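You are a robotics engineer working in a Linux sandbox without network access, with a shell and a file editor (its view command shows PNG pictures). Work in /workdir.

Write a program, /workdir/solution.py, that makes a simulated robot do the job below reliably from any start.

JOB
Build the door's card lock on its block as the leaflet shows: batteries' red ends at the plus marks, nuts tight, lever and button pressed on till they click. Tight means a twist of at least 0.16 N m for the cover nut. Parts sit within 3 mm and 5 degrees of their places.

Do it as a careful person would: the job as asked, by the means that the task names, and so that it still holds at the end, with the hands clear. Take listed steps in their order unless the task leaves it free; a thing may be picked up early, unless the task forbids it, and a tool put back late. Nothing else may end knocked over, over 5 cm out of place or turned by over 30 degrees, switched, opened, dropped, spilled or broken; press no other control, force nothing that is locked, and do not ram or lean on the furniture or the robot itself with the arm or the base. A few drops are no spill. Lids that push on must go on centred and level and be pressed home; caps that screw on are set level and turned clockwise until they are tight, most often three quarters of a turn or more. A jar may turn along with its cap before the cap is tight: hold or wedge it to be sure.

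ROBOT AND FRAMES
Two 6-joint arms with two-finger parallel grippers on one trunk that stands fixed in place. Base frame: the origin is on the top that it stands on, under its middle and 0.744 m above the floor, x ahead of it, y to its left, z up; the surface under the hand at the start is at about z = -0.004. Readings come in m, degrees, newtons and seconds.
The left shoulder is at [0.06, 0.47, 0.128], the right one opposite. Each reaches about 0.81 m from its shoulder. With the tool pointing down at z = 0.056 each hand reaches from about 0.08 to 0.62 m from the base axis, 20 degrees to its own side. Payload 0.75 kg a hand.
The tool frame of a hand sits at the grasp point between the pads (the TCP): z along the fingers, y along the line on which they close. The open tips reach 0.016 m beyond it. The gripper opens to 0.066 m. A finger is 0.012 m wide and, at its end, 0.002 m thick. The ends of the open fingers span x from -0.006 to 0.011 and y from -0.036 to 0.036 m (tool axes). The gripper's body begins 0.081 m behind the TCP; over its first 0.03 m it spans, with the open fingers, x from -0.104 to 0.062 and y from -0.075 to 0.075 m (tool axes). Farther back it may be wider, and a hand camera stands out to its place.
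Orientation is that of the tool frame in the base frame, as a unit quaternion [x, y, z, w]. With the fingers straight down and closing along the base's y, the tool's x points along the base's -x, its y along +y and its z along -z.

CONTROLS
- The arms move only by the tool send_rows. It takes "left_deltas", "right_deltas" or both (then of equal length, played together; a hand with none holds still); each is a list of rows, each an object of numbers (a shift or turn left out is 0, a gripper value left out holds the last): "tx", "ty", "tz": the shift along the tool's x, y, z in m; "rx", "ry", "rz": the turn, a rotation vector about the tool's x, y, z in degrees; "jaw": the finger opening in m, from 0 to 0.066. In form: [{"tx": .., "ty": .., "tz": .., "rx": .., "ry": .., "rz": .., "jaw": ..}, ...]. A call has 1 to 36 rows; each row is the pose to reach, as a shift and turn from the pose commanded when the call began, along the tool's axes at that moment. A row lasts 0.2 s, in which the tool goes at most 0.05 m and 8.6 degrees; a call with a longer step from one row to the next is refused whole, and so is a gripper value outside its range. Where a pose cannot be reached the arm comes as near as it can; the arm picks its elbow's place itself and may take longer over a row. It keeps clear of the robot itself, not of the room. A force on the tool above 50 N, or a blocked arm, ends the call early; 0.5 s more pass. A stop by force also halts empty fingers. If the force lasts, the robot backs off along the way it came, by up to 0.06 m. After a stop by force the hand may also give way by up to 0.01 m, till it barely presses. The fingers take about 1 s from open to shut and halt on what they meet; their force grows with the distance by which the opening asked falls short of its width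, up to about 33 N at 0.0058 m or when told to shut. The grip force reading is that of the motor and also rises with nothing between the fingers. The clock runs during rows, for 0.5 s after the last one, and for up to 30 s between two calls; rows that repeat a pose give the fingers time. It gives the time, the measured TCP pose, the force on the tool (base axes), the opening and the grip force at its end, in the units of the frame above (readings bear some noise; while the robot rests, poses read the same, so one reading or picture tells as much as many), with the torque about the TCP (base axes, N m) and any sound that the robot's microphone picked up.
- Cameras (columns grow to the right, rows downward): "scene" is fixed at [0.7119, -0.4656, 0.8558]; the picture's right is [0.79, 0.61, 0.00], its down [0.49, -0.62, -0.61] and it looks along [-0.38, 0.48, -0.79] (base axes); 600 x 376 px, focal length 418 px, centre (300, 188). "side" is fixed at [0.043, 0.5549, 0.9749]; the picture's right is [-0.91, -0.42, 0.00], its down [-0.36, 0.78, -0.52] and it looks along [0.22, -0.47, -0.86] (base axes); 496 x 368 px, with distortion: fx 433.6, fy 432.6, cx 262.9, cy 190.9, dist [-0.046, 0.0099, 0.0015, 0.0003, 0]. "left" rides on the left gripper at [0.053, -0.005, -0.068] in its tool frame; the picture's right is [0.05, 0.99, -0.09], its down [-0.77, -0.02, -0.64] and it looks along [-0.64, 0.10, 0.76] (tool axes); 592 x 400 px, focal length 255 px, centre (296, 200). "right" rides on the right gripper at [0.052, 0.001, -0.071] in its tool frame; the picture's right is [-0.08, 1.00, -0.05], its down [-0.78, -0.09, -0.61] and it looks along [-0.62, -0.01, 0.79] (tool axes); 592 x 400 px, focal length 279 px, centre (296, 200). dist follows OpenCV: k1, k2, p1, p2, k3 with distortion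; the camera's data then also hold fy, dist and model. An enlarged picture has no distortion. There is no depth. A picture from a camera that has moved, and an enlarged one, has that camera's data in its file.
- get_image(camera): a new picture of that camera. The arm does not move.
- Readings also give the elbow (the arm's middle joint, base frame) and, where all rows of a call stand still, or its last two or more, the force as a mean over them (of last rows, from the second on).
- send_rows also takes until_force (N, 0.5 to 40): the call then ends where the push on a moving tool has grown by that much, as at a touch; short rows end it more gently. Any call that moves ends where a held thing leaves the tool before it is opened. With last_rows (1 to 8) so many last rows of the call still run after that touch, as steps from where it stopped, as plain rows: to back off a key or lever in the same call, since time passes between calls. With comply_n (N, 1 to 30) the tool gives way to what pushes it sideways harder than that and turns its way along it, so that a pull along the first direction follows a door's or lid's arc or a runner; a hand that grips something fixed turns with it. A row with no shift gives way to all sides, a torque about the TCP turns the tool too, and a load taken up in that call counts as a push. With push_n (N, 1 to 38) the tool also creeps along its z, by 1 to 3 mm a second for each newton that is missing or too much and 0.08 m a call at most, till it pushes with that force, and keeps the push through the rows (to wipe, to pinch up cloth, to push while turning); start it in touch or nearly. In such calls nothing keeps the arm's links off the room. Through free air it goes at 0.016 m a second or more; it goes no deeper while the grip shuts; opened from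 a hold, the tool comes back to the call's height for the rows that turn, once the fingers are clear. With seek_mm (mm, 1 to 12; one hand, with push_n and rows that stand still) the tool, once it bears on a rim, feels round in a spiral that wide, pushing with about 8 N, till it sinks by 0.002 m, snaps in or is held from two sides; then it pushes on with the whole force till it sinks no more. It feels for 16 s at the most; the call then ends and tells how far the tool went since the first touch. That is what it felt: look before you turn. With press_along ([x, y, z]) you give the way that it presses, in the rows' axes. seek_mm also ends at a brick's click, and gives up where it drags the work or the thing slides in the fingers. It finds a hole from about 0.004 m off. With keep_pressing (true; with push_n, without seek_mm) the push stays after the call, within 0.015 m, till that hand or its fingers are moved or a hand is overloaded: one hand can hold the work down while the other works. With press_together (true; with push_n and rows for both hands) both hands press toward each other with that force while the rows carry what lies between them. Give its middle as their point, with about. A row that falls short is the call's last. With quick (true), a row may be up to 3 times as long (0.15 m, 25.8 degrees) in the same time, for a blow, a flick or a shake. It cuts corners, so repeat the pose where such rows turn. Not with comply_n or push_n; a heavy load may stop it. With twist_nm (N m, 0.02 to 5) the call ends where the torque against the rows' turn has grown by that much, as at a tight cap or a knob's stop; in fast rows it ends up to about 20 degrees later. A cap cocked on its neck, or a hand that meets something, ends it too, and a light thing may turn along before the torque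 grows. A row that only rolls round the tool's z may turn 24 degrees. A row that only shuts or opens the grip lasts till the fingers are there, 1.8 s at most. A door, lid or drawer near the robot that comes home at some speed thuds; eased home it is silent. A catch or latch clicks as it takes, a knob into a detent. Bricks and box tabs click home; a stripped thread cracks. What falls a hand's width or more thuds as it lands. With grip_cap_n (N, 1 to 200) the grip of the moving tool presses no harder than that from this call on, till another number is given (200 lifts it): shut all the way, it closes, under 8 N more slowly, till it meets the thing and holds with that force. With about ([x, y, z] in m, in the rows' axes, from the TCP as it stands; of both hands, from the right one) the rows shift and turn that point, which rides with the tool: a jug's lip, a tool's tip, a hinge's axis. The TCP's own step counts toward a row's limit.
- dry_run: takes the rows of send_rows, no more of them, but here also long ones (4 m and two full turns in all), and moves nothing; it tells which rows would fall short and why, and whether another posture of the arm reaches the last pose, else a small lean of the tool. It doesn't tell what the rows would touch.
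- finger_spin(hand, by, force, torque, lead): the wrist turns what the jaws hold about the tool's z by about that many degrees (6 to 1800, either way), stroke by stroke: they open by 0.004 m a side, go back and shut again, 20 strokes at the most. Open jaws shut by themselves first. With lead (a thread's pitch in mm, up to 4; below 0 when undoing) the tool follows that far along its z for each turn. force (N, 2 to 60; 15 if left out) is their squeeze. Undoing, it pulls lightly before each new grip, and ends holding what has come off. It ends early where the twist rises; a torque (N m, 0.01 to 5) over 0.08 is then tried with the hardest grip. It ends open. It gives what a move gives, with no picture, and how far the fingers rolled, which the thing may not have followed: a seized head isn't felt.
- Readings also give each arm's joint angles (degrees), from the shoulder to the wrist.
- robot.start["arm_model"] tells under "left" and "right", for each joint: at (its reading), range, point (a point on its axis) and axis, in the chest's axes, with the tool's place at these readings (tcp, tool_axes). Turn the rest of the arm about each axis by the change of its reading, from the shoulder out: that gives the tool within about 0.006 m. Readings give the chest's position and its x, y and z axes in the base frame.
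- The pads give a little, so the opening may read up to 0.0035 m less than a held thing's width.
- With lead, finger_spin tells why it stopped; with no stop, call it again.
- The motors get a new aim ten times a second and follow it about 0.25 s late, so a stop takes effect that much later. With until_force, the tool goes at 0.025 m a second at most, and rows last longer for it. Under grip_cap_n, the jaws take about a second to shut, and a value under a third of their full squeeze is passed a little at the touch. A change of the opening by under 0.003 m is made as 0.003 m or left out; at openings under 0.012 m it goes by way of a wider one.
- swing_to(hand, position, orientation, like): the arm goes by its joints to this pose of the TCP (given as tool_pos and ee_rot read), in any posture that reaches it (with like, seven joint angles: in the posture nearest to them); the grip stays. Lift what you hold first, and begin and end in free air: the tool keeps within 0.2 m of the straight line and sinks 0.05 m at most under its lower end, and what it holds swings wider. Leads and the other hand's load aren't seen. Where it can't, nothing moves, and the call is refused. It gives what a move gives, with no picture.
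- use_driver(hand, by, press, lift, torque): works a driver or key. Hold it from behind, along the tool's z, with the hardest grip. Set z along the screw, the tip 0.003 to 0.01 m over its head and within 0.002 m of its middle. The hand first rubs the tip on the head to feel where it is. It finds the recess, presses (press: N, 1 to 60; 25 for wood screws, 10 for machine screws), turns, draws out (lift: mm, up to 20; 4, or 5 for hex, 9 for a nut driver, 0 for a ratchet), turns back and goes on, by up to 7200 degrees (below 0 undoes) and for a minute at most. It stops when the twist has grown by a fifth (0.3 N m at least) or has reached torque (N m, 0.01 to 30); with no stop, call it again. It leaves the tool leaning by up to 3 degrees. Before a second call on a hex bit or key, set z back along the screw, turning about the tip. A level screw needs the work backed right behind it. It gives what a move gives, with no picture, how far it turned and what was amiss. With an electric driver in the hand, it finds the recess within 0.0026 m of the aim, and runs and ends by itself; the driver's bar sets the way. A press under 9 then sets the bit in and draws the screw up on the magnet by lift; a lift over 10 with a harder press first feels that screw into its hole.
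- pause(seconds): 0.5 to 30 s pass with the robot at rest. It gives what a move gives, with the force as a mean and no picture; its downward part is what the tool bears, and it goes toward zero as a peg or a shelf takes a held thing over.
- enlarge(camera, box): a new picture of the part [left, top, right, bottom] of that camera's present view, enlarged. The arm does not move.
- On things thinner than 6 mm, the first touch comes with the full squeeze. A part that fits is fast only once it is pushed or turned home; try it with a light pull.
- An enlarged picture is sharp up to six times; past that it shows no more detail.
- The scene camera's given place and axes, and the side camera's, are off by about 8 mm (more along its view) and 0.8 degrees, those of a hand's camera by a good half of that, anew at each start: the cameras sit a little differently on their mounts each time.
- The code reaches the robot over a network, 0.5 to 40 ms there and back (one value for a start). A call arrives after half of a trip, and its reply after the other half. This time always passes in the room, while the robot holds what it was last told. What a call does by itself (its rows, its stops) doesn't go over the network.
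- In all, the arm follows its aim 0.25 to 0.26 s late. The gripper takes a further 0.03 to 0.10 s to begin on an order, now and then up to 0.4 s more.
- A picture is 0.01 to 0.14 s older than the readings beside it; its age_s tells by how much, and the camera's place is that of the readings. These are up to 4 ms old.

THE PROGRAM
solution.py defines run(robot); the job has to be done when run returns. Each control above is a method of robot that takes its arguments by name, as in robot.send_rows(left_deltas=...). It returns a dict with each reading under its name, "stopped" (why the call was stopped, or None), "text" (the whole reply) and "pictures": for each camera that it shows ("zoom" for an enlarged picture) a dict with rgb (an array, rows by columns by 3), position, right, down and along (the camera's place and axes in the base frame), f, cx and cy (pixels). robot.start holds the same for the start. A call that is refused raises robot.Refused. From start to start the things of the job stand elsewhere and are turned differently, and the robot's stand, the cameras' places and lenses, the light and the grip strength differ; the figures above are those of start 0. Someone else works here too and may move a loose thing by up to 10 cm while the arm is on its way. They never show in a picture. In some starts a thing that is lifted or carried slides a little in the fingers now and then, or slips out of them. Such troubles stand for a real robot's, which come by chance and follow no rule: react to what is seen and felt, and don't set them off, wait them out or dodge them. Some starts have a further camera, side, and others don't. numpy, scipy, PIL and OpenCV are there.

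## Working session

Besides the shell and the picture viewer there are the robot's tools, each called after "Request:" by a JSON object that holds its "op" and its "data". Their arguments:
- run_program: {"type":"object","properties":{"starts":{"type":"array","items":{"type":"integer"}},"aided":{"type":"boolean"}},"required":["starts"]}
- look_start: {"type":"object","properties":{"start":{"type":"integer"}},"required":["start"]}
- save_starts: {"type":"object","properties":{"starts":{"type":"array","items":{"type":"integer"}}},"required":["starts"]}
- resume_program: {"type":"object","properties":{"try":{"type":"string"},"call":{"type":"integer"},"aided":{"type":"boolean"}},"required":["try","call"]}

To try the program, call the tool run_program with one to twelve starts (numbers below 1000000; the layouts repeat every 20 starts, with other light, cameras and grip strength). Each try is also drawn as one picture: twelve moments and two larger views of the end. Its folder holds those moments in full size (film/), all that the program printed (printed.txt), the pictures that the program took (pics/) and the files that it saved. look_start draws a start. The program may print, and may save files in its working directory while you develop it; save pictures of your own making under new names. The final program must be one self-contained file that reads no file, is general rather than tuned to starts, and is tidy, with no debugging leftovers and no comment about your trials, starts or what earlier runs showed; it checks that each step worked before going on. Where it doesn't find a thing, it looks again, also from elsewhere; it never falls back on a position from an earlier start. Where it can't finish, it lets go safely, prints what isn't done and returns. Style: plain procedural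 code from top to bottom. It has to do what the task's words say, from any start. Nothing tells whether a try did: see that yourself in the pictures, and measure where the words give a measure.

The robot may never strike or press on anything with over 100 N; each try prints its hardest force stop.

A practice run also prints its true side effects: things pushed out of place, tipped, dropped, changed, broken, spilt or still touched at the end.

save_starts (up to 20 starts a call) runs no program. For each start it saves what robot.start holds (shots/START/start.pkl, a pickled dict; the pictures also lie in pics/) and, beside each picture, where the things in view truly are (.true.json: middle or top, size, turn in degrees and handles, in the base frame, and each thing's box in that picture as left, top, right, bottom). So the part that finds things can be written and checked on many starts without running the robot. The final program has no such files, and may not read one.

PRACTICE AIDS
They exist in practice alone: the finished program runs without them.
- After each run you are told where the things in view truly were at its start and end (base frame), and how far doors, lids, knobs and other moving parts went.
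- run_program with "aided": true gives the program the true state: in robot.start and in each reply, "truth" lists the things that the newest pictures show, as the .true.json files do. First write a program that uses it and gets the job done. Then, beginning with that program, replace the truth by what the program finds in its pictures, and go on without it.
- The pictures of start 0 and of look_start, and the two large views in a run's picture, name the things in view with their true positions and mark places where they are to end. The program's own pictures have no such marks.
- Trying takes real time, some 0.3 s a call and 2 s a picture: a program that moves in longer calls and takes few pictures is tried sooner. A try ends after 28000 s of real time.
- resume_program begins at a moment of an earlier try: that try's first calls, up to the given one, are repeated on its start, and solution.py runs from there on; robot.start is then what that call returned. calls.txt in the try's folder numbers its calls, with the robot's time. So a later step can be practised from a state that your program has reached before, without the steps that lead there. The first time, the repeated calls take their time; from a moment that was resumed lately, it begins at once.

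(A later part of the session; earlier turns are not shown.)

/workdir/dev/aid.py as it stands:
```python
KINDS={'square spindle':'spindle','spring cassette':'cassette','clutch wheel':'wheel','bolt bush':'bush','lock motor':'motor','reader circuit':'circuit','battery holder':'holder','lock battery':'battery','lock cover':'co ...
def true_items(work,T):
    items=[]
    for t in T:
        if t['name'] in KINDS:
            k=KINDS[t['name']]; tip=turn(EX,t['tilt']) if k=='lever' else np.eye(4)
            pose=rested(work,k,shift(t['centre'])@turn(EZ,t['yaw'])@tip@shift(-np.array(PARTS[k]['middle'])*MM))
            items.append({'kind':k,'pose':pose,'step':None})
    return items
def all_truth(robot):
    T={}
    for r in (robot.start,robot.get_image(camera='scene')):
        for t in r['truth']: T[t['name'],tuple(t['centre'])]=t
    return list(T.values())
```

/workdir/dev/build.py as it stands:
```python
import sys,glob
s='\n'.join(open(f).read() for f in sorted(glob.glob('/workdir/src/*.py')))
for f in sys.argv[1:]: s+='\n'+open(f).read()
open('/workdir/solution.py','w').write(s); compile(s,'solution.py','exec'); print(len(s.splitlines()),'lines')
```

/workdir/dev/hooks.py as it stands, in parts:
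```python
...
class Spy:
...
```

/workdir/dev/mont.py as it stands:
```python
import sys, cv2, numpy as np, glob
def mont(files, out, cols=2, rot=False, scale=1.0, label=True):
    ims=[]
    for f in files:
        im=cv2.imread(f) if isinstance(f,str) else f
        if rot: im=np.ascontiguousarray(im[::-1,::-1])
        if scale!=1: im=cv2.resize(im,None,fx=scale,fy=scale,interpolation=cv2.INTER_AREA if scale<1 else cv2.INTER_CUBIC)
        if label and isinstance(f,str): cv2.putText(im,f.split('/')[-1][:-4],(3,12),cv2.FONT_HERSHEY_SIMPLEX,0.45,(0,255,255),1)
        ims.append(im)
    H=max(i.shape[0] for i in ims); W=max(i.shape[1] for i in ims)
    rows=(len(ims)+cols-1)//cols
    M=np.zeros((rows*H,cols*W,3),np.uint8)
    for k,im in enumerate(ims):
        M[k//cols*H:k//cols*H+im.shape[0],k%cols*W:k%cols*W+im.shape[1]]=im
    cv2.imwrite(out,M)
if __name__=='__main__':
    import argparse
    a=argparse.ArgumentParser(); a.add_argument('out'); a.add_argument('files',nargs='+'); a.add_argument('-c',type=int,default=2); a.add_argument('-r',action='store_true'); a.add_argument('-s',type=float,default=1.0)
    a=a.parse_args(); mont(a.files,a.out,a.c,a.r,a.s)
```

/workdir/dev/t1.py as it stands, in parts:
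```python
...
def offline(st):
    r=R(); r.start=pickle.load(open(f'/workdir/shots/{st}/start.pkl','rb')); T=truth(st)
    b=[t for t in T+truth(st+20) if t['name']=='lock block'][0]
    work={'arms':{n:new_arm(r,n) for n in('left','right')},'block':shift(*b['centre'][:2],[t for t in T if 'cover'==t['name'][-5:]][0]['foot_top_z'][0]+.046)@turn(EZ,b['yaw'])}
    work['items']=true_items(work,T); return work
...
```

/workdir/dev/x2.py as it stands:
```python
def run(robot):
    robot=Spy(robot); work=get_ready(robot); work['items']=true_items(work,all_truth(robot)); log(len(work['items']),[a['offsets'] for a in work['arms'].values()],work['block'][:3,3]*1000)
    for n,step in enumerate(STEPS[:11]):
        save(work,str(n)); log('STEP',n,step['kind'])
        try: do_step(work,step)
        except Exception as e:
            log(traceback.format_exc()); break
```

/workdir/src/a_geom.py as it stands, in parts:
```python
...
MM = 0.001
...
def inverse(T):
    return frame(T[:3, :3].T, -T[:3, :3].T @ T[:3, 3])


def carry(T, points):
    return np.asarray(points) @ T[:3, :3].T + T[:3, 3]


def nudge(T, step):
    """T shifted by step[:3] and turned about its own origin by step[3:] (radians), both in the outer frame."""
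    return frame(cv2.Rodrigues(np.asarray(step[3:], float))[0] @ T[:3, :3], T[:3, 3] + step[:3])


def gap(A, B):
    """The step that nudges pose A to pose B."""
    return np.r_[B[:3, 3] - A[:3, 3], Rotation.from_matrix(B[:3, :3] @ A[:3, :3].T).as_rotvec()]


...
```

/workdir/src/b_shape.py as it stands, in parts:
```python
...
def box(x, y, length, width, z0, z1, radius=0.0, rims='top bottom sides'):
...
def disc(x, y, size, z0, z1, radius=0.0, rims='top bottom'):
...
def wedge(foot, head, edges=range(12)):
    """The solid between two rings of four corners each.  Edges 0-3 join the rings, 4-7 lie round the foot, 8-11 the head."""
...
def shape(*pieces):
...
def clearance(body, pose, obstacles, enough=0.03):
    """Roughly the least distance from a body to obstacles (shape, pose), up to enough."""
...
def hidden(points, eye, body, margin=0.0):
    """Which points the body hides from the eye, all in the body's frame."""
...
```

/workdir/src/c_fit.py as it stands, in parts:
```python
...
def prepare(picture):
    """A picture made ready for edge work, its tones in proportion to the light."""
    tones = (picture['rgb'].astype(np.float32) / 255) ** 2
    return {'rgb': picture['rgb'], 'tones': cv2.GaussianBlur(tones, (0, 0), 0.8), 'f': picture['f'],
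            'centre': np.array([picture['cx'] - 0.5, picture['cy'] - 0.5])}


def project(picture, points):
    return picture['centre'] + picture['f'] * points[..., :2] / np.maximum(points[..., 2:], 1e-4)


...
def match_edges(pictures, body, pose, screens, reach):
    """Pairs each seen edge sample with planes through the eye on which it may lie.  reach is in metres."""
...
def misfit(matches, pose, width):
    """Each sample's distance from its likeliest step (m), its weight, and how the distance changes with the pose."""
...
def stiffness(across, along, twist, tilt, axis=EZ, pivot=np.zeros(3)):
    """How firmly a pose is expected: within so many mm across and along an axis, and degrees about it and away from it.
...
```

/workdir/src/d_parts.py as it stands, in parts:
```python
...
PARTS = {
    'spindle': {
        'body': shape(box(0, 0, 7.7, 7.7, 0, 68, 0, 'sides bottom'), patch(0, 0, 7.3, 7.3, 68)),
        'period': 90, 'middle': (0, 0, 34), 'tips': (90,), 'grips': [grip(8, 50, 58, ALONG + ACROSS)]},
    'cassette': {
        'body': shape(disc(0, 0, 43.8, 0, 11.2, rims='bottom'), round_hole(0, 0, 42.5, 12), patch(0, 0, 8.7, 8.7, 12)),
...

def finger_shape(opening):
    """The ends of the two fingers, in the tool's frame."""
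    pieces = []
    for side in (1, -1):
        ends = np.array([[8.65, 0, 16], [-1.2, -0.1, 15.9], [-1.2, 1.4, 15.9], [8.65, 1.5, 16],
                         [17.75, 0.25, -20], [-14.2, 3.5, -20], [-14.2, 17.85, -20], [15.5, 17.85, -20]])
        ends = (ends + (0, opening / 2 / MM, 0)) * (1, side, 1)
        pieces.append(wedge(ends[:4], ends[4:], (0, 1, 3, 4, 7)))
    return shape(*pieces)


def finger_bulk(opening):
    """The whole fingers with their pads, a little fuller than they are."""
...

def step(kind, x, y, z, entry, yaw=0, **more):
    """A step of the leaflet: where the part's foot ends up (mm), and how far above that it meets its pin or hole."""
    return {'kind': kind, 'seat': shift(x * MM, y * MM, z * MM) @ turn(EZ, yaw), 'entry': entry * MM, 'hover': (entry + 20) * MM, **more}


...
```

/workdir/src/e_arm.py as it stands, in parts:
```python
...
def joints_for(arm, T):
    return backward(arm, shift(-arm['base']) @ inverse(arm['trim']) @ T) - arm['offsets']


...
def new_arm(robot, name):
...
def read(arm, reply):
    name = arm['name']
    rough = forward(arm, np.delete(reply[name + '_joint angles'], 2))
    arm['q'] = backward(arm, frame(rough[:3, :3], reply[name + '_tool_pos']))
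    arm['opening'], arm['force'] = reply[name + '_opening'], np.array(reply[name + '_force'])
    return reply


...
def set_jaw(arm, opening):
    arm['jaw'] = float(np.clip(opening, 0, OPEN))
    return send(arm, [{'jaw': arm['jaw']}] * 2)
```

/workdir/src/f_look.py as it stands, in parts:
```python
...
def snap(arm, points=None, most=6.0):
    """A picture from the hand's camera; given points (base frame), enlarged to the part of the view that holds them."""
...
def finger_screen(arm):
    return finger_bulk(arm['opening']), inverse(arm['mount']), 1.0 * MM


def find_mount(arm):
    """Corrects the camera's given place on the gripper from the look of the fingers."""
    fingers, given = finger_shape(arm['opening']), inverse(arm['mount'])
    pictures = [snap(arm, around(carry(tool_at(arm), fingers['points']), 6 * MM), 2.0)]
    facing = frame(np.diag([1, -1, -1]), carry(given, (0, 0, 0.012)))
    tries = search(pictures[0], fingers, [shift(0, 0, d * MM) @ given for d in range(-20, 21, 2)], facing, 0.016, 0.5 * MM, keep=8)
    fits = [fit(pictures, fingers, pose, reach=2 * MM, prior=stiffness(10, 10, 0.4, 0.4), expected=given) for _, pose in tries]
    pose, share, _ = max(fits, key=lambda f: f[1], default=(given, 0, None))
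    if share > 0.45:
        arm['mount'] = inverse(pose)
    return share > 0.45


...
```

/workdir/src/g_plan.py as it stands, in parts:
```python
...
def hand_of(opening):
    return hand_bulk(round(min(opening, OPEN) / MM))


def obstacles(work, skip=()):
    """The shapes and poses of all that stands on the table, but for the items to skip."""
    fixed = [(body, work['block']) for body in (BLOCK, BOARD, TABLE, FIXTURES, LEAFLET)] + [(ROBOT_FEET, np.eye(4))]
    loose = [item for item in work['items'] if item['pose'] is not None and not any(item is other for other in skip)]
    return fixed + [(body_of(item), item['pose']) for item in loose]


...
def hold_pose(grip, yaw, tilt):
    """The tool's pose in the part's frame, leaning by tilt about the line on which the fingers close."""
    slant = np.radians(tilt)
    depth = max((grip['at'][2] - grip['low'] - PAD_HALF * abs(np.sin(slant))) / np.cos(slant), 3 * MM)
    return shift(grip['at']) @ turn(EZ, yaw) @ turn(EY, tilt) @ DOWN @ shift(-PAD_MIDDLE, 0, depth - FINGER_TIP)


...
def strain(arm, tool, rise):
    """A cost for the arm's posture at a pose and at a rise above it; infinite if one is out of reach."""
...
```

```bash
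cd /workdir; cat runs/015_start2/log.txt; ls runs/015_start2; python3 dev/mont.py v/a.png runs/015_start2/o*.jpg -c 2
```

```text
[20 48s]   travel left err [-0.29 -0.48  1.43  0.06 -0.09 -0.22] q [ 12. -24. 116.  -1.  87.  -9.] took 7
[37 90s]   travel right err [-0.03  1.26 -0.17 -0.09 -0.14 -0.03] q [ 12. -24. 117.   1.  85.  -3.] took 7
[38 90s] 15 [array([-0.3 ,  0.25,  0.01,  1.32,  0.03,  0.95]), array([ 0.05,  0.36, -0.19, -1.62,  1.42, -4.71])] [398.52 -57.03  47.61]
[38 90s] STEP 0 spindle
[38 90s] plan spindle left w 8.0 tilt -16 direct q [ 43.  34.  72. -13.  85. -44.] cpu 0.3
[39 95s]   travel left err [-0.11 -0.47 -0.66 -0.14  0.08 -0.1 ] q [ 43.  31.  67. -12.  93. -45.] took 4
[40 95s]  measure spindle True share 0.88 moved [-1.16 -3.04  0.01 -0.31  0.5   0.83] tilt 0.6 rest -0.0
[41 97s]   glide err [-0.62  0.47 -0.83 -0.01  0.04 -0.18] F [0.3 0.4 2.9] z 92.2
[42 97s]  measure spindle True share 0.80 moved [ 0.17  0.66 -0.28  0.44 -0.17  0.8 ] tilt 0.3 rest -0.3
[43 99s]   glide err [ 0.66  0.15  0.57 -0.13  0.02 -0.14] F [ 2.2 -1.7  3.2] z 68.9
[45 102s]   press err [-0.45 -0.06 -2.6   0.02  0.21 -0.16] F [ 0.6  0.5 -5.3] z 76.1
[46 104s]   glide err [-0.04 -0.39 -1.92 -0.02  0.03 -0.05] F [ 0.   0.1 -5.5] z 110.2
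[47 104s]  held share 0.00 open 6.8 moved [0. 0. 0. 0. 0. 0.]
[47 104s] Traceback (most recent call last):
  File "solution.py", line 1416, in run
    try: do_step(work,step)
         ~~~~~~~^^^^^^^^^^^
  File "solution.py", line 1274, in do_step
    arm, stop = pick(work, item, goal)
                ~~~~^^^^^^^^^^^^^^^^^^
  File "solution.py", line 1130, in pick
    measure_held(work, arm, held_picture(arm))
    ~~~~~~~~~~~~^^^^^^^^^^^^^^^^^^^^^^^^^^^^^^
  File "solution.py", line 1353, in <lambda>
    f=globals()[name]; globals()[name]=lambda *a,**k: w(f,*a,**k)
                                                      ~^^^^^^^^^^
  File "solution.py", line 1374, in _
    try: return f(work,arm,pic)
                ~^^^^^^^^^^^^^^
  File "solution.py", line 1153, in measure_held
    raise Trouble(f"the {held['item']['kind']} can't be made out in the fingers")
<run_path>.Trouble: the spindle can't be made out in the fingers

calls.txt
film
film.png
log.txt
o0040_m_spindle.jpg
o0042_m_spindle.jpg
o0047_h_spindle.jpg
pics
printed.txt
solution.py
state_38_0.pkl
```

View /workdir/v/a.png

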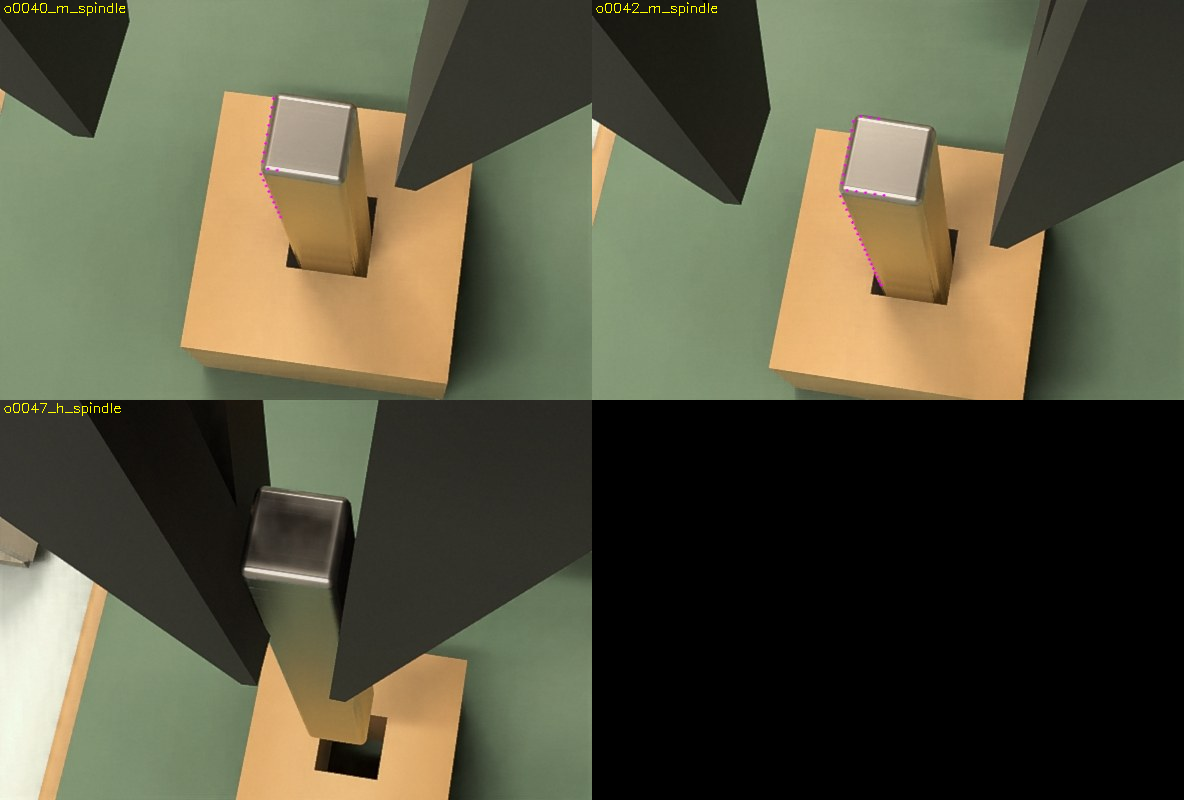

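```bash
cd /workdir; cat > dev/x3.py <<'E'
def run(robot):
    robot=Spy(robot); arms={n:new_arm(robot,n) for n in ('left','right')}; out=[]
    for arm in arms.values():
        find_mount(arm)
        for o in (0.066,0.03,0.008):
            set_jaw(arm,o); p=snap(arm); out.append((arm['name'],arm['opening'],arm['mount'],{k:p[k] for k in('rgb','f','centre')}))
    pickle.dump(out,open('fing.pkl','wb'))
E
python3 dev/build.py dev/hooks.py dev/x3.py
```

```text
1403 lines
```

Request:
{"op": "run_program", "data": {"starts": [2,5], "aided": true}}

```text
start 2: the program ran to its end; ended at 8 s after 14 calls; force stops 0; side effects: none; picture: runs/016_start2/film.png
truly, at the start (base frame, m): square spindle middle [0.431, 0.189, 0.038], turned -87.0 degrees; spring cassette middle [0.281, 0.296, 0.01], turned -85.0 degrees; clutch wheel middle [0.314, 0.163, 0.01], turned 20.0 degrees; bolt bush middle [0.364, 0.32, 0.01], turned -162.0 degrees; lock motor middle [0.291, 0.226, 0.014], turned -49.0 degrees; reader circuit middle [0.475, 0.291, 0.012], turned -127.0 degrees; battery holder middle [0.458, -0.395, 0.011], turned -132.0 degrees; lock battery middle [0.224, -0.371, 0.011], turned -169.0 degrees; lock battery middle [0.37, -0.332, 0.011], turned 3.0 degrees; lock battery middle [0.259, -0.241, 0.011], turned 20.0 degrees; lock cover middle [0.255, -0.065, 0.025], turned 94.0 degrees; cover nut middle [0.288, -0.302, 0.012], turned 133.0 degrees; cover nut middle [0.342, -0.408, 0.012], turned -128.0 degrees; bolt button middle [0.373, -0.39, 0.015], turned 91.0 degrees; lock lever middle [0.19, 0.175, 0.016], turned 31.0 degrees; lock block middle [0.4, -0.054, 0.046], turned -86.0 degrees
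truly, at the end (base frame, m): square spindle middle [0.431, 0.189, 0.038], turned -87.0 degrees; spring cassette middle [0.281, 0.296, 0.01], turned -85.0 degrees; clutch wheel middle [0.314, 0.163, 0.01], turned 20.0 degrees; bolt bush middle [0.364, 0.32, 0.01], turned -162.0 degrees; lock motor middle [0.291, 0.226, 0.014], turned -49.0 degrees; reader circuit middle [0.475, 0.291, 0.012], turned -127.0 degrees; battery holder middle [0.458, -0.395, 0.011], turned -132.0 degrees; lock battery middle [0.224, -0.371, 0.011], turned -169.0 degrees; lock battery middle [0.37, -0.332, 0.011], turned 3.0 degrees; lock battery middle [0.259, -0.241, 0.011], turned 20.0 degrees; lock cover middle [0.255, -0.065, 0.025], turned 94.0 degrees; cover nut middle [0.288, -0.302, 0.012], turned 133.0 degrees; cover nut middle [0.342, -0.408, 0.012], turned -128.0 degrees; bolt button middle [0.373, -0.39, 0.015], turned 91.0 degrees; lock lever middle [0.19, 0.175, 0.016], turned 31.0 degrees; lock block middle [0.4, -0.054, 0.046], turned -86.0 degrees

start 5: the program ran to its end; ended at 8 s after 14 calls; force stops 0; side effects: none; picture: runs/016_start5/film.png
truly, at the start (base frame, m): square spindle middle [0.447, 0.348, 0.038], turned 7.0 degrees; spring cassette middle [0.399, 0.474, 0.01], turned -90.0 degrees; clutch wheel middle [0.35, 0.352, 0.01], turned -31.0 degrees; bolt bush middle [0.294, -0.179, 0.01], turned -94.0 degrees; lock motor middle [0.442, 0.389, 0.014], turned -136.0 degrees; reader circuit middle [0.204, 0.482, 0.012], turned 58.0 degrees; battery holder middle [0.243, -0.258, 0.011], turned -41.0 degrees; lock battery middle [0.216, -0.096, 0.01], turned 104.0 degrees; lock battery middle [0.225, -0.182, 0.01], turned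 94.0 degrees; lock battery middle [0.475, -0.147, 0.01], turned 132.0 degrees; lock cover middle [0.232, 0.127, 0.025], turned 89.0 degrees; cover nut middle [0.475, 0.441, 0.012], turned 114.0 degrees; cover nut middle [0.267, -0.103, 0.012], turned 96.0 degrees; bolt button middle [0.314, -0.25, 0.015], turned -128.0 degrees; lock lever middle [0.189, 0.362, 0.013], turned -54.0 degrees; lock block middle [0.393, 0.109, 0.046], turned -91.0 degrees
truly, at the end (base frame, m): square spindle middle [0.447, 0.348, 0.038], turned 7.0 degrees; spring cassette middle [0.399, 0.474, 0.01], turned -90.0 degrees; clutch wheel middle [0.35, 0.352, 0.01], turned -31.0 degrees; bolt bush middle [0.294, -0.179, 0.01], turned -94.0 degrees; lock motor middle [0.442, 0.389, 0.014], turned -136.0 degrees; reader circuit middle [0.204, 0.482, 0.012], turned 58.0 degrees; battery holder middle [0.243, -0.258, 0.011], turned -41.0 degrees; lock battery middle [0.216, -0.096, 0.01], turned 104.0 degrees; lock battery middle [0.225, -0.182, 0.01], turned 94.0 degrees; lock battery middle [0.475, -0.147, 0.01], turned 132.0 degrees; lock cover middle [0.232, 0.127, 0.025], turned 89.0 degrees; cover nut middle [0.475, 0.441, 0.012], turned 114.0 degrees; cover nut middle [0.267, -0.103, 0.012], turned 96.0 degrees; bolt button middle [0.314, -0.25, 0.015], turned -128.0 degrees; lock lever middle [0.189, 0.362, 0.013], turned -54.0 degrees; lock block middle [0.393, 0.109, 0.046], turned -91.0 degrees
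```

```bash
cd /workdir; cat > dev/f2.py <<'E'
exec(open('/workdir/dev/base.py').read())
ims=[]
def mask(pic,mount,body):
    H,W=pic['rgb'].shape[:2]; u,v=np.meshgrid(np.arange(0,W,2),np.arange(0,H,2)); d=np.stack([(u-pic['centre'][0])/pic['f'],(v-pic['centre'][1])/pic['f'],1+0*u],-1).reshape(-1,3)
    return cv2.resize(hidden(carry(mount,d*0.4),mount[:3,3],body).reshape(u.shape).astype(np.uint8),(W,H))
for st in (2,5):
    for name,o,m,p in pickle.load(open(f'runs/016_start{st}/fing.pkl','rb'))[:3]:
        print(name,o,m[:3,3]*1000)
        im=cv2.cvtColor(((p['rgb']/255.)**0.6*255).astype(np.uint8),cv2.COLOR_RGB2BGR); c,_=cv2.findContours(mask(p,m,finger_bulk(o)),cv2.RETR_LIST,1); cv2.drawContours(im,c,-1,(255,0,255),1); ims.append(im)
mont([ims[i] for i in (0,3,1,4,2,5)],'v/a.png',2,True)
E
python3 dev/f2.py
```

```text
left 0.066 [ 56.19 -14.76 -72.85]
left 0.03 [ 56.19 -14.76 -72.85]
left 0.008 [ 56.19 -14.76 -72.85]
left 0.066 [ 43.86   1.03 -53.98]
left 0.0299 [ 43.86   1.03 -53.98]
left 0.0079 [ 43.86   1.03 -53.98]
```

View /workdir/v/a.png

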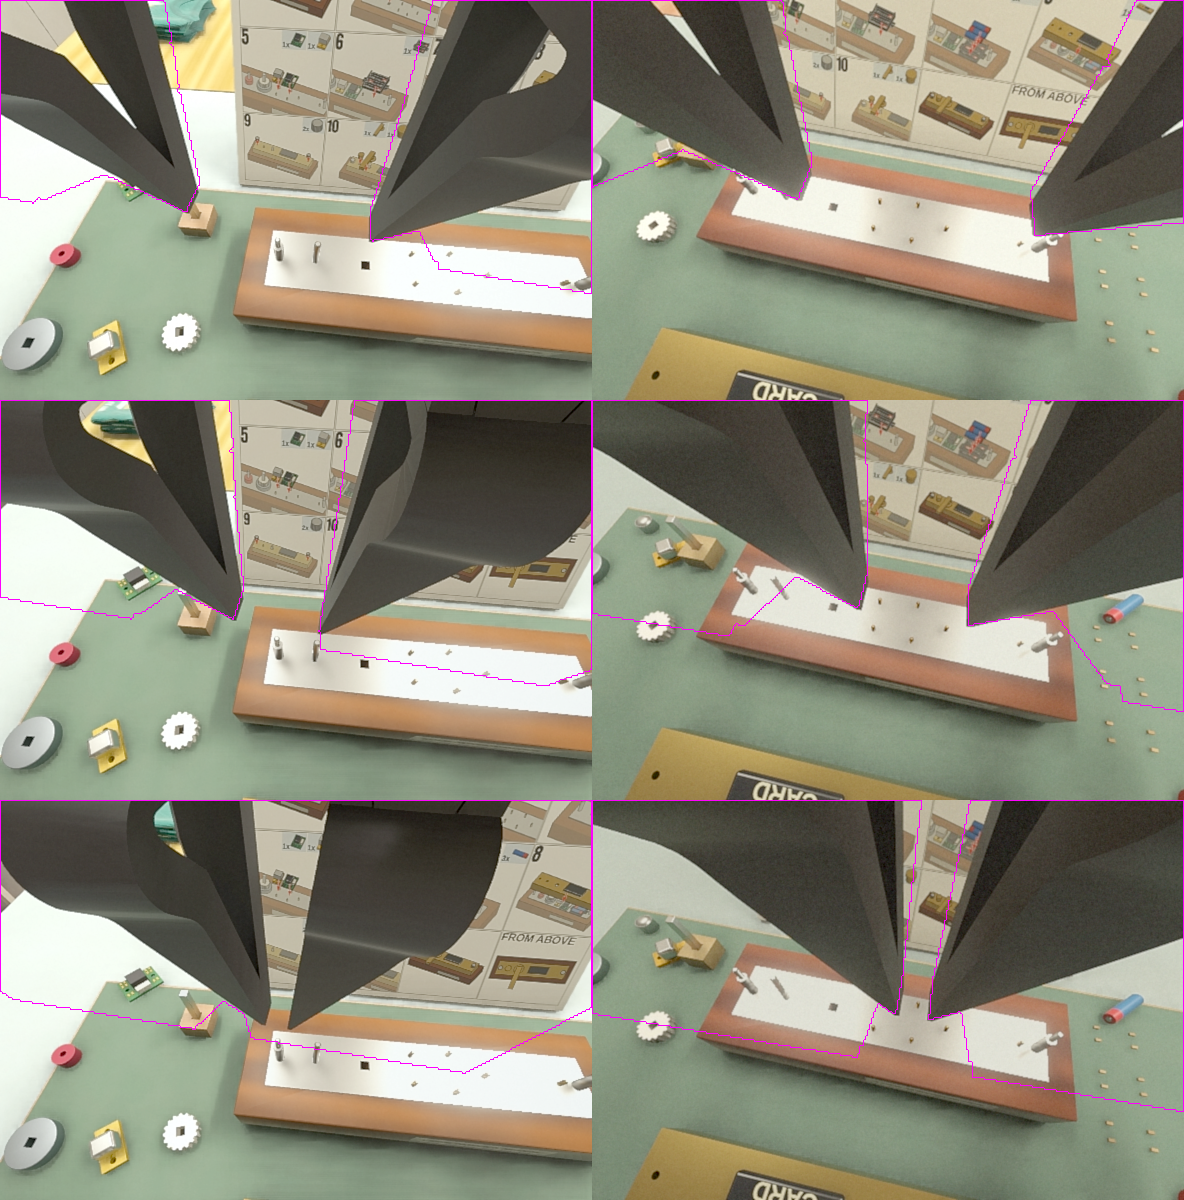

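```bash
cd /workdir; cat > dev/f3.py <<'E'
exec(open('/workdir/dev/base.py').read())
D=[x for st in (2,5) for x in pickle.load(open(f'runs/016_start{st}/fing.pkl','rb'))]
def bulk(P,o):
    pcs=[]
    for side in (1,-1):
        rings=[np.array([[8.8,0,16],[-1.4,0,16],[-1.4,1.5,16],[8.8,1.5,16]])]+[np.array([[a,b,z],[c,d,z],[c,e,z],[f,e,z]]) for z,(a,b,c,d,e,f) in zip((-20,-42,-62),P.reshape(3,6))]
        rings=[(r+(0,o/2/MM,0))*(1,side,1)*MM for r in rings]
        pcs+=[np.vstack([a,b]) for a,b in zip(rings,rings[1:])]
    return pcs
def mask(p,m,pcs):
    M=np.zeros((200,296),np.uint8)
    for c in pcs:
        q=carry(inverse(m),c); q[:,2]=np.maximum(q[:,2],0.002); u=project(p,q)/2
        cv2.fillConvexPoly(M,cv2.convexHull((u*16).astype(np.int32)),1,8,4)
    return M>0
T=[]
for n,o,m,p in D:
    g=cv2.resize(p['rgb'],(296,200),interpolation=cv2.INTER_AREA).astype(float); T.append((g.max(2)<75)&(np.ptp(g,axis=2)<22))
def cost(P):
    c=0
    for (n,o,m,p),t in zip(D,T):
        M=mask(p,m,bulk(P,o)); w=np.ones((200,296)); w[:130,90:210]=4; w[170:]=0.2; c+=(w*(3*(t&~M)+(M&~t))).sum()
    return c
P=np.array([18,0.2,-14,3.5,18,16, 24,0.5,-20,5,28,20, 28,1,-24,6,32,24.]); c=cost(P)
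for s in (3,2,1,1,.5,.5,.25):
    for it in range(3):
        for i in range(len(P)):
            for d in (s,-s):
                Q=P.copy(); Q[i]+=d; k=cost(Q)
                if k<c-20: P,c=Q,k
print(P.reshape(3,6),c)
ims=[]
for n,o,m,p in D:
    im=cv2.cvtColor(((p['rgb']/255.)**0.6*255).astype(np.uint8),cv2.COLOR_RGB2BGR); k,_=cv2.findContours(cv2.resize(mask(p,m,bulk(P,o)).astype(np.uint8),(592,400)),cv2.RETR_LIST,1); cv2.drawContours(im,k,-1,(255,0,255),2); ims.append(im)
mont(ims,'v/a.png',3,True,0.6)
E
python3 dev/f3.py
```

```text
[[ 12.    6.2 -12.5   3.5  16.   16. ]
 [ 15.    9.5 -21.5   5.5  33.5  20. ]
 [ 22.    7.  -24.    6.   24.   29. ]] 152571.8
```

View /workdir/v/a.png

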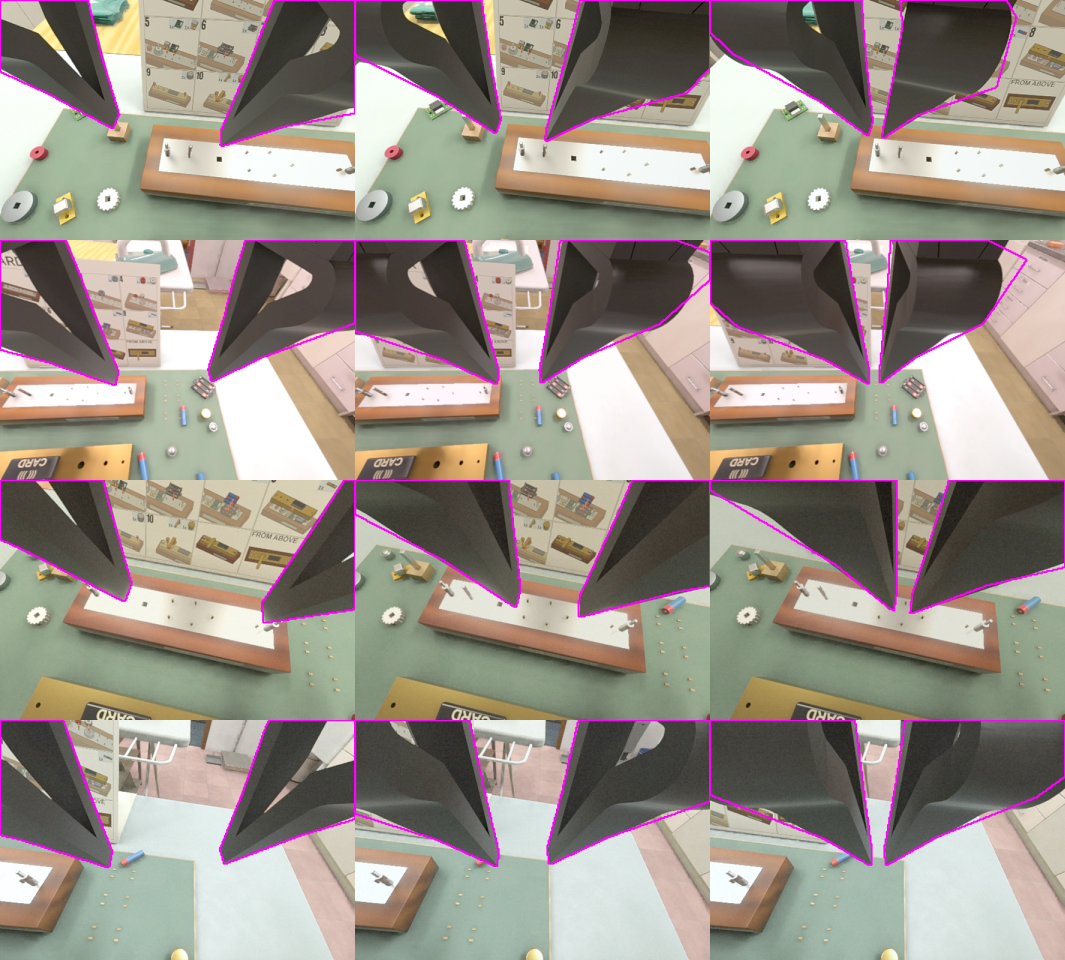

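```bash
cd /workdir; cat > dev/f4.py <<'E'
exec(open('/workdir/dev/base.py').read())
D=[x for st in (2,5) for x in pickle.load(open(f'runs/016_start{st}/fing.pkl','rb'))]
pics=[prepare(dict(rgb=p['rgb'],f=p['f'],cx=p['centre'][0]+.5,cy=p['centre'][1]+.5)) for n,o,m,p in D]
def make(P,o):
    pcs=[]
    for side in (1,-1):
        e=np.array([[8.65,P[0],16],[P[1],P[2],15.9],[P[1],1.4,15.9],[8.65,P[3],16],[P[4],P[5],-20],[P[6],P[7],-20],[P[6],P[9],-20],[P[8],P[9],-20]])
        e=(e+(0,o/2/MM,0))*(1,side,1); pcs.append(wedge(e[:4],e[4:],(0,1,3,4,7)))
    return shape(*pcs)
P=np.array([0,-1.2,-.1,1.5,12,6.2,-14.2,3.5,15.5,17.85]); X=[inverse(D[3*i][2]) for i in range(4)]; X0=list(X)
for width in (.8,.5,.3,.2,.2,.15,.15):
    H=np.zeros((34,34)); g=np.zeros(34); H[:10,:10]=np.eye(10)/9; sh=[]
    for i,(n,o,m,p) in enumerate(D):
        k=i//3; b=make(P,o); mt=match_edges([pics[i]],b,X[k],(),2.5*width*MM); d,w,J=misfit(mt,X[k],width*MM); eye=inverse(X[k])[:3,3]; p0=b['edges'][mt[5],:3]; A=np.zeros((len(d),34))
        for j in range(10):
            for e in (.01,-.01):
                Q=P.copy(); Q[j]+=e; bb=make(Q,o)
                if len(bb['edges'])==len(b['edges']): break
            A[:,j]=(((bb['edges'][mt[5],:3]-p0)@X[k][:3,:3].T)*J[:,:3]).sum(1)/e
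        A[:,10+6*k:16+6*k]=J; W=w/(2*mt[4])**2; H+=(A.T*W)@A; g+=(A.T*W)@d; sh.append(w.mean())
    for k in range(4):
        K=stiffness(10,10,.4,.4); s=slice(10+6*k,16+6*k); H[s,s]+=K; g[s]-=K@gap(X[k],X0[k])
    st=-np.linalg.solve(H,g); P=P+st[:10]; X=[nudge(X[k],st[10+6*k:16+6*k]) for k in range(4)]
print(P,np.sqrt(np.diag(np.linalg.inv(H)))[:10],np.array(sh))
for a,b in zip(X0,X): g=gap(a,b); print(g[:3]*1000,np.degrees(g[3:]))
E
python3 dev/f4.py
```

```text
[  0.02  -1.2   -0.05   1.58  15.59   3.8  -14.4    3.64  15.8   17.61] [0.1  0.31 0.1  0.22 0.27 0.18 0.52 0.15 0.29 0.47] [0.71 0.7  0.71 0.63 0.71 0.7  0.58 0.61 0.65 0.79 0.75 0.72]
[-0.11  0.09  0.07] [ 0.09  0.24 -0.04]
[ 0.02  0.18 -0.01] [ 0.13 -0.05 -0.05]
[-0.1  -0.01  0.03] [-0.27  0.1  -0.08]
[ 0.04  0.1  -0.05] [ 0.02 -0.13  0.04]
```

```bash
cd /workdir; python3 - <<'E'
p='src/d_parts.py'; s=open(p).read()
old=s[s.index("def finger_shape("):s.index("def step(")]
new='''def finger_pieces(opening, sections, edges=range(12)):
    """Both fingers in the tool's frame, from their sections: x from and to, y from and to beyond the pad, z."""
    pieces = []
    for side in (1, -1):
        rings = [(np.array([[x1, y0, z], [x0, y0, z], [x0, y1, z], [x1, y1, z]]) + (0, opening / 2 / MM, 0)) * (1, side, 1)
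                 for x0, x1, y0, y1, z in sections]
        pieces += [wedge(a, b, edges) for a, b in zip(rings, rings[1:])]
    return pieces


FINGER = ((-1.2, 8.65, 0, 1.5, 16), (-14.4, 15.7, 3.7, 17.6, -20), (-21, 19, 7, 33, -42), (-24, 25, 8, 27, -62))


@functools.lru_cache(maxsize=None)
def hand_bulk(millimetres):
    """The fingers at this opening with their pads, the gripper's body, its camera and the wrist."""
    fingers = finger_pieces(millimetres * MM, ((-6, 9, 0, 2, 16), (-15, 17, 0, 19, -20), (-22, 22, 0, 34, -42), (-30, 30, 0, 40, -81)))
    return shape(*fingers, box(-21, 0, 174, 158, -150, -77), box(55, 0, 36, 50, -90, -58), disc(0, 0, 90, -250, -150))


'''
s=s.replace(old,new); open(p,'w').write(s)
p='src/f_look.py'; s=open(p).read()
s=s.replace("return finger_bulk(arm['opening']), inverse(arm['mount']), 1.0 * MM","return shape(*finger_pieces(arm['opening'], FINGER)), inverse(arm['mount']), 1.0 * MM")
s=s.replace("finger_shape(arm['opening'])","shape(*finger_pieces(arm['opening'], FINGER[:2], (0, 1, 3, 4, 7)))")
open(p,'w').write(s)
E
python3 dev/build.py dev/hooks.py dev/aid.py dev/x2.py; cat > dev/t.py <<'E'
__name__='x'; exec(open('/workdir/dev/t1.py').read())
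work=offline(5); item=[i for i in work['items'] if i['kind']=='circuit'][0]; arm=work['arms']['left']; g=PARTS['circuit']['grips'][0]
for yaw in (0,180):
  for tilt in range(-40,41,16):
    T=item['pose']@hold_pose(g,yaw,tilt); print(yaw,tilt,joints_for(arm,T).round(),strain(arm,T,.048),[round(clearance(hand_of(.035),T,[o])*1000) for o in obstacles(work,[item])][:7])
E
python3 dev/t.py; python3 - <<'E'
import pickle
s=pickle.load(open('/workdir/shots/5/start.pkl','rb'))
print([j['range'] for j in s['arm_model']['left']['joints']] if 'joints' in s['arm_model']['left'] else s['arm_model']['left'])
E
```

```text
1409 lines
0 -40 [ 56. -18. 165. -43.  60. 145.] 3.079504076854764 [30, 5, 16, 3, 30, -36, 30]
0 -24 [ 32. -31. 164. -31.  51. 111.] 1.2841626443315304 [30, 6, 17, 9, 30, -36, 30]
0 -8 [  6. -31. 160. -10.  48.  70.] 0.2273192009034224 [30, 7, 18, 15, 30, -36, 30]
0 8 [-13. -22. 155.   7.  53.  41.] 0.10398309317932002 [30, 7, 18, 19, 30, -24, 30]
0 24 [-24. -10. 148.  15.  63.  25.] 0.9215999999999991 [30, 6, 17, 22, 30, 0, 30]
0 40 [-30.   4. 141.  18.  73.  16.] 2.5599999999999983 [30, 5, 16, 23, 30, 16, 30]
180 -40 [ -30.    3.  142.   18.   73. -164.] 3.300480558334307 [30, 5, 16, 23, 30, -3, 30]
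180 -24 [ -24.  -10.  148.   15.   63. -155.] 0.9708556436785423 [30, 6, 17, 22, 30, -30, 30]
180 -8 [ -12.  -23.  155.    7.   53. -139.] 0.10566887753551858 [30, 7, 18, 19, 30, -36, 30]
180 8 [   7.  -31.  161.  -10.   48. -108.] 0.23730799648181378 [30, 7, 18, 14, 30, -36, 30]
180 24 [ 34. -31. 164. -31.  52. -67.] 1.2965374764297177 [30, 6, 17, 9, 30, -36, 30]
180 40 [ 57. -17. 165. -43.  60. -34.] 3.080824272876474 [30, 5, 16, 3, 30, -36, 30]
{'at': [53.46, 24.36, 0.0, 55.32, 0.05, 101.31, 53.05], 'range': [[-175.0, 175.0], [-104.0, 70.0], [0.0, 0.0], [2.0, 178.0], [-175.0, 175.0], [-105.0, 126.0], [-175.0, 175.0]], 'point': [[0.06, 0.47, -0.048], [0.06, 0.47, 0.0], [0.06, 0.47, 0.0], [0.166, 0.327, 0.2488], [0.2831, 0.1689, 0.2846], [0.3417, 0.0898, 0.3025], [0.3406, 0.0913, 0.1977]], 'axis': [[0.0, 0.0, -1.0], [0.8034, 0.5954, 0.0], [0.0, 0.0, 0.0], [0.8034, 0.5954, 0.0], [-0.5858, 0.7905, -0.179], [0.8035, 0.5953, -0.0008], [0.011, -0.0135, 0.9998]], 'slides': [False, False, False, False, False, False, False], 'tcp': [0.3396, 0.0925, 0.1027], 'tool_axes': [[-0.9999, 0.0064, 0.0103], [0.0066, 0.9999, 0.0135], [-0.0102, 0.0135, -0.9999]]}
```

Request:
{"op": "run_program", "data": {"starts": [2], "aided": true}}

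```text
start 2: the program ran to its end; ended at 414 s after 218 calls; force stops 0; side effects: none; picture: runs/017_start2/film.png
truly, at the start (base frame, m): square spindle middle [0.431, 0.189, 0.038], turned -87.0 degrees; spring cassette middle [0.281, 0.296, 0.01], turned -85.0 degrees; clutch wheel middle [0.314, 0.163, 0.01], turned 20.0 degrees; bolt bush middle [0.364, 0.32, 0.01], turned -162.0 degrees; lock motor middle [0.291, 0.226, 0.014], turned -49.0 degrees; reader circuit middle [0.475, 0.291, 0.012], turned -127.0 degrees; battery holder middle [0.458, -0.395, 0.011], turned -132.0 degrees; lock battery middle [0.224, -0.371, 0.011], turned -169.0 degrees; lock battery middle [0.37, -0.332, 0.011], turned 3.0 degrees; lock battery middle [0.259, -0.241, 0.011], turned 20.0 degrees; lock cover middle [0.255, -0.065, 0.025], turned 94.0 degrees; cover nut middle [0.288, -0.302, 0.012], turned 133.0 degrees; cover nut middle [0.342, -0.408, 0.012], turned -128.0 degrees; bolt button middle [0.373, -0.39, 0.015], turned 91.0 degrees; lock lever middle [0.19, 0.175, 0.016], turned 31.0 degrees; lock block middle [0.4, -0.054, 0.046], turned -86.0 degrees
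truly, at the end (base frame, m): square spindle middle [0.397, 0.0, 0.064], turned -86.0 degrees; spring cassette middle [0.397, 0.0, 0.056], turned -175.0 degrees; clutch wheel middle [0.397, 0.0, 0.068], turned 92.0 degrees; bolt bush middle [0.392, 0.047, 0.056], turned -168.0 degrees; lock motor middle [0.399, -0.042, 0.06], turned 94.0 degrees; reader circuit middle [0.402, -0.078, 0.058], turned -86.0 degrees; battery holder middle [0.407, -0.14, 0.057], turned -85.0 degrees; lock battery middle [0.244, -0.43, 0.011], turned 85.0 degrees; lock battery middle [0.37, -0.333, 0.011], turned 3.0 degrees; lock battery middle [0.26, -0.242, 0.011], turned 20.0 degrees; lock cover middle [0.255, -0.065, 0.025], turned 94.0 degrees; cover nut middle [0.288, -0.302, 0.012], turned 133.0 degrees; cover nut middle [0.342, -0.408, 0.012], turned -128.0 degrees; bolt button middle [0.373, -0.391, 0.015], turned 91.0 degrees; lock lever middle [0.19, 0.174, 0.016], turned 31.0 degrees; door lock work board middle [0.34, -0.058, 0.009], turned -86.0 degrees
```

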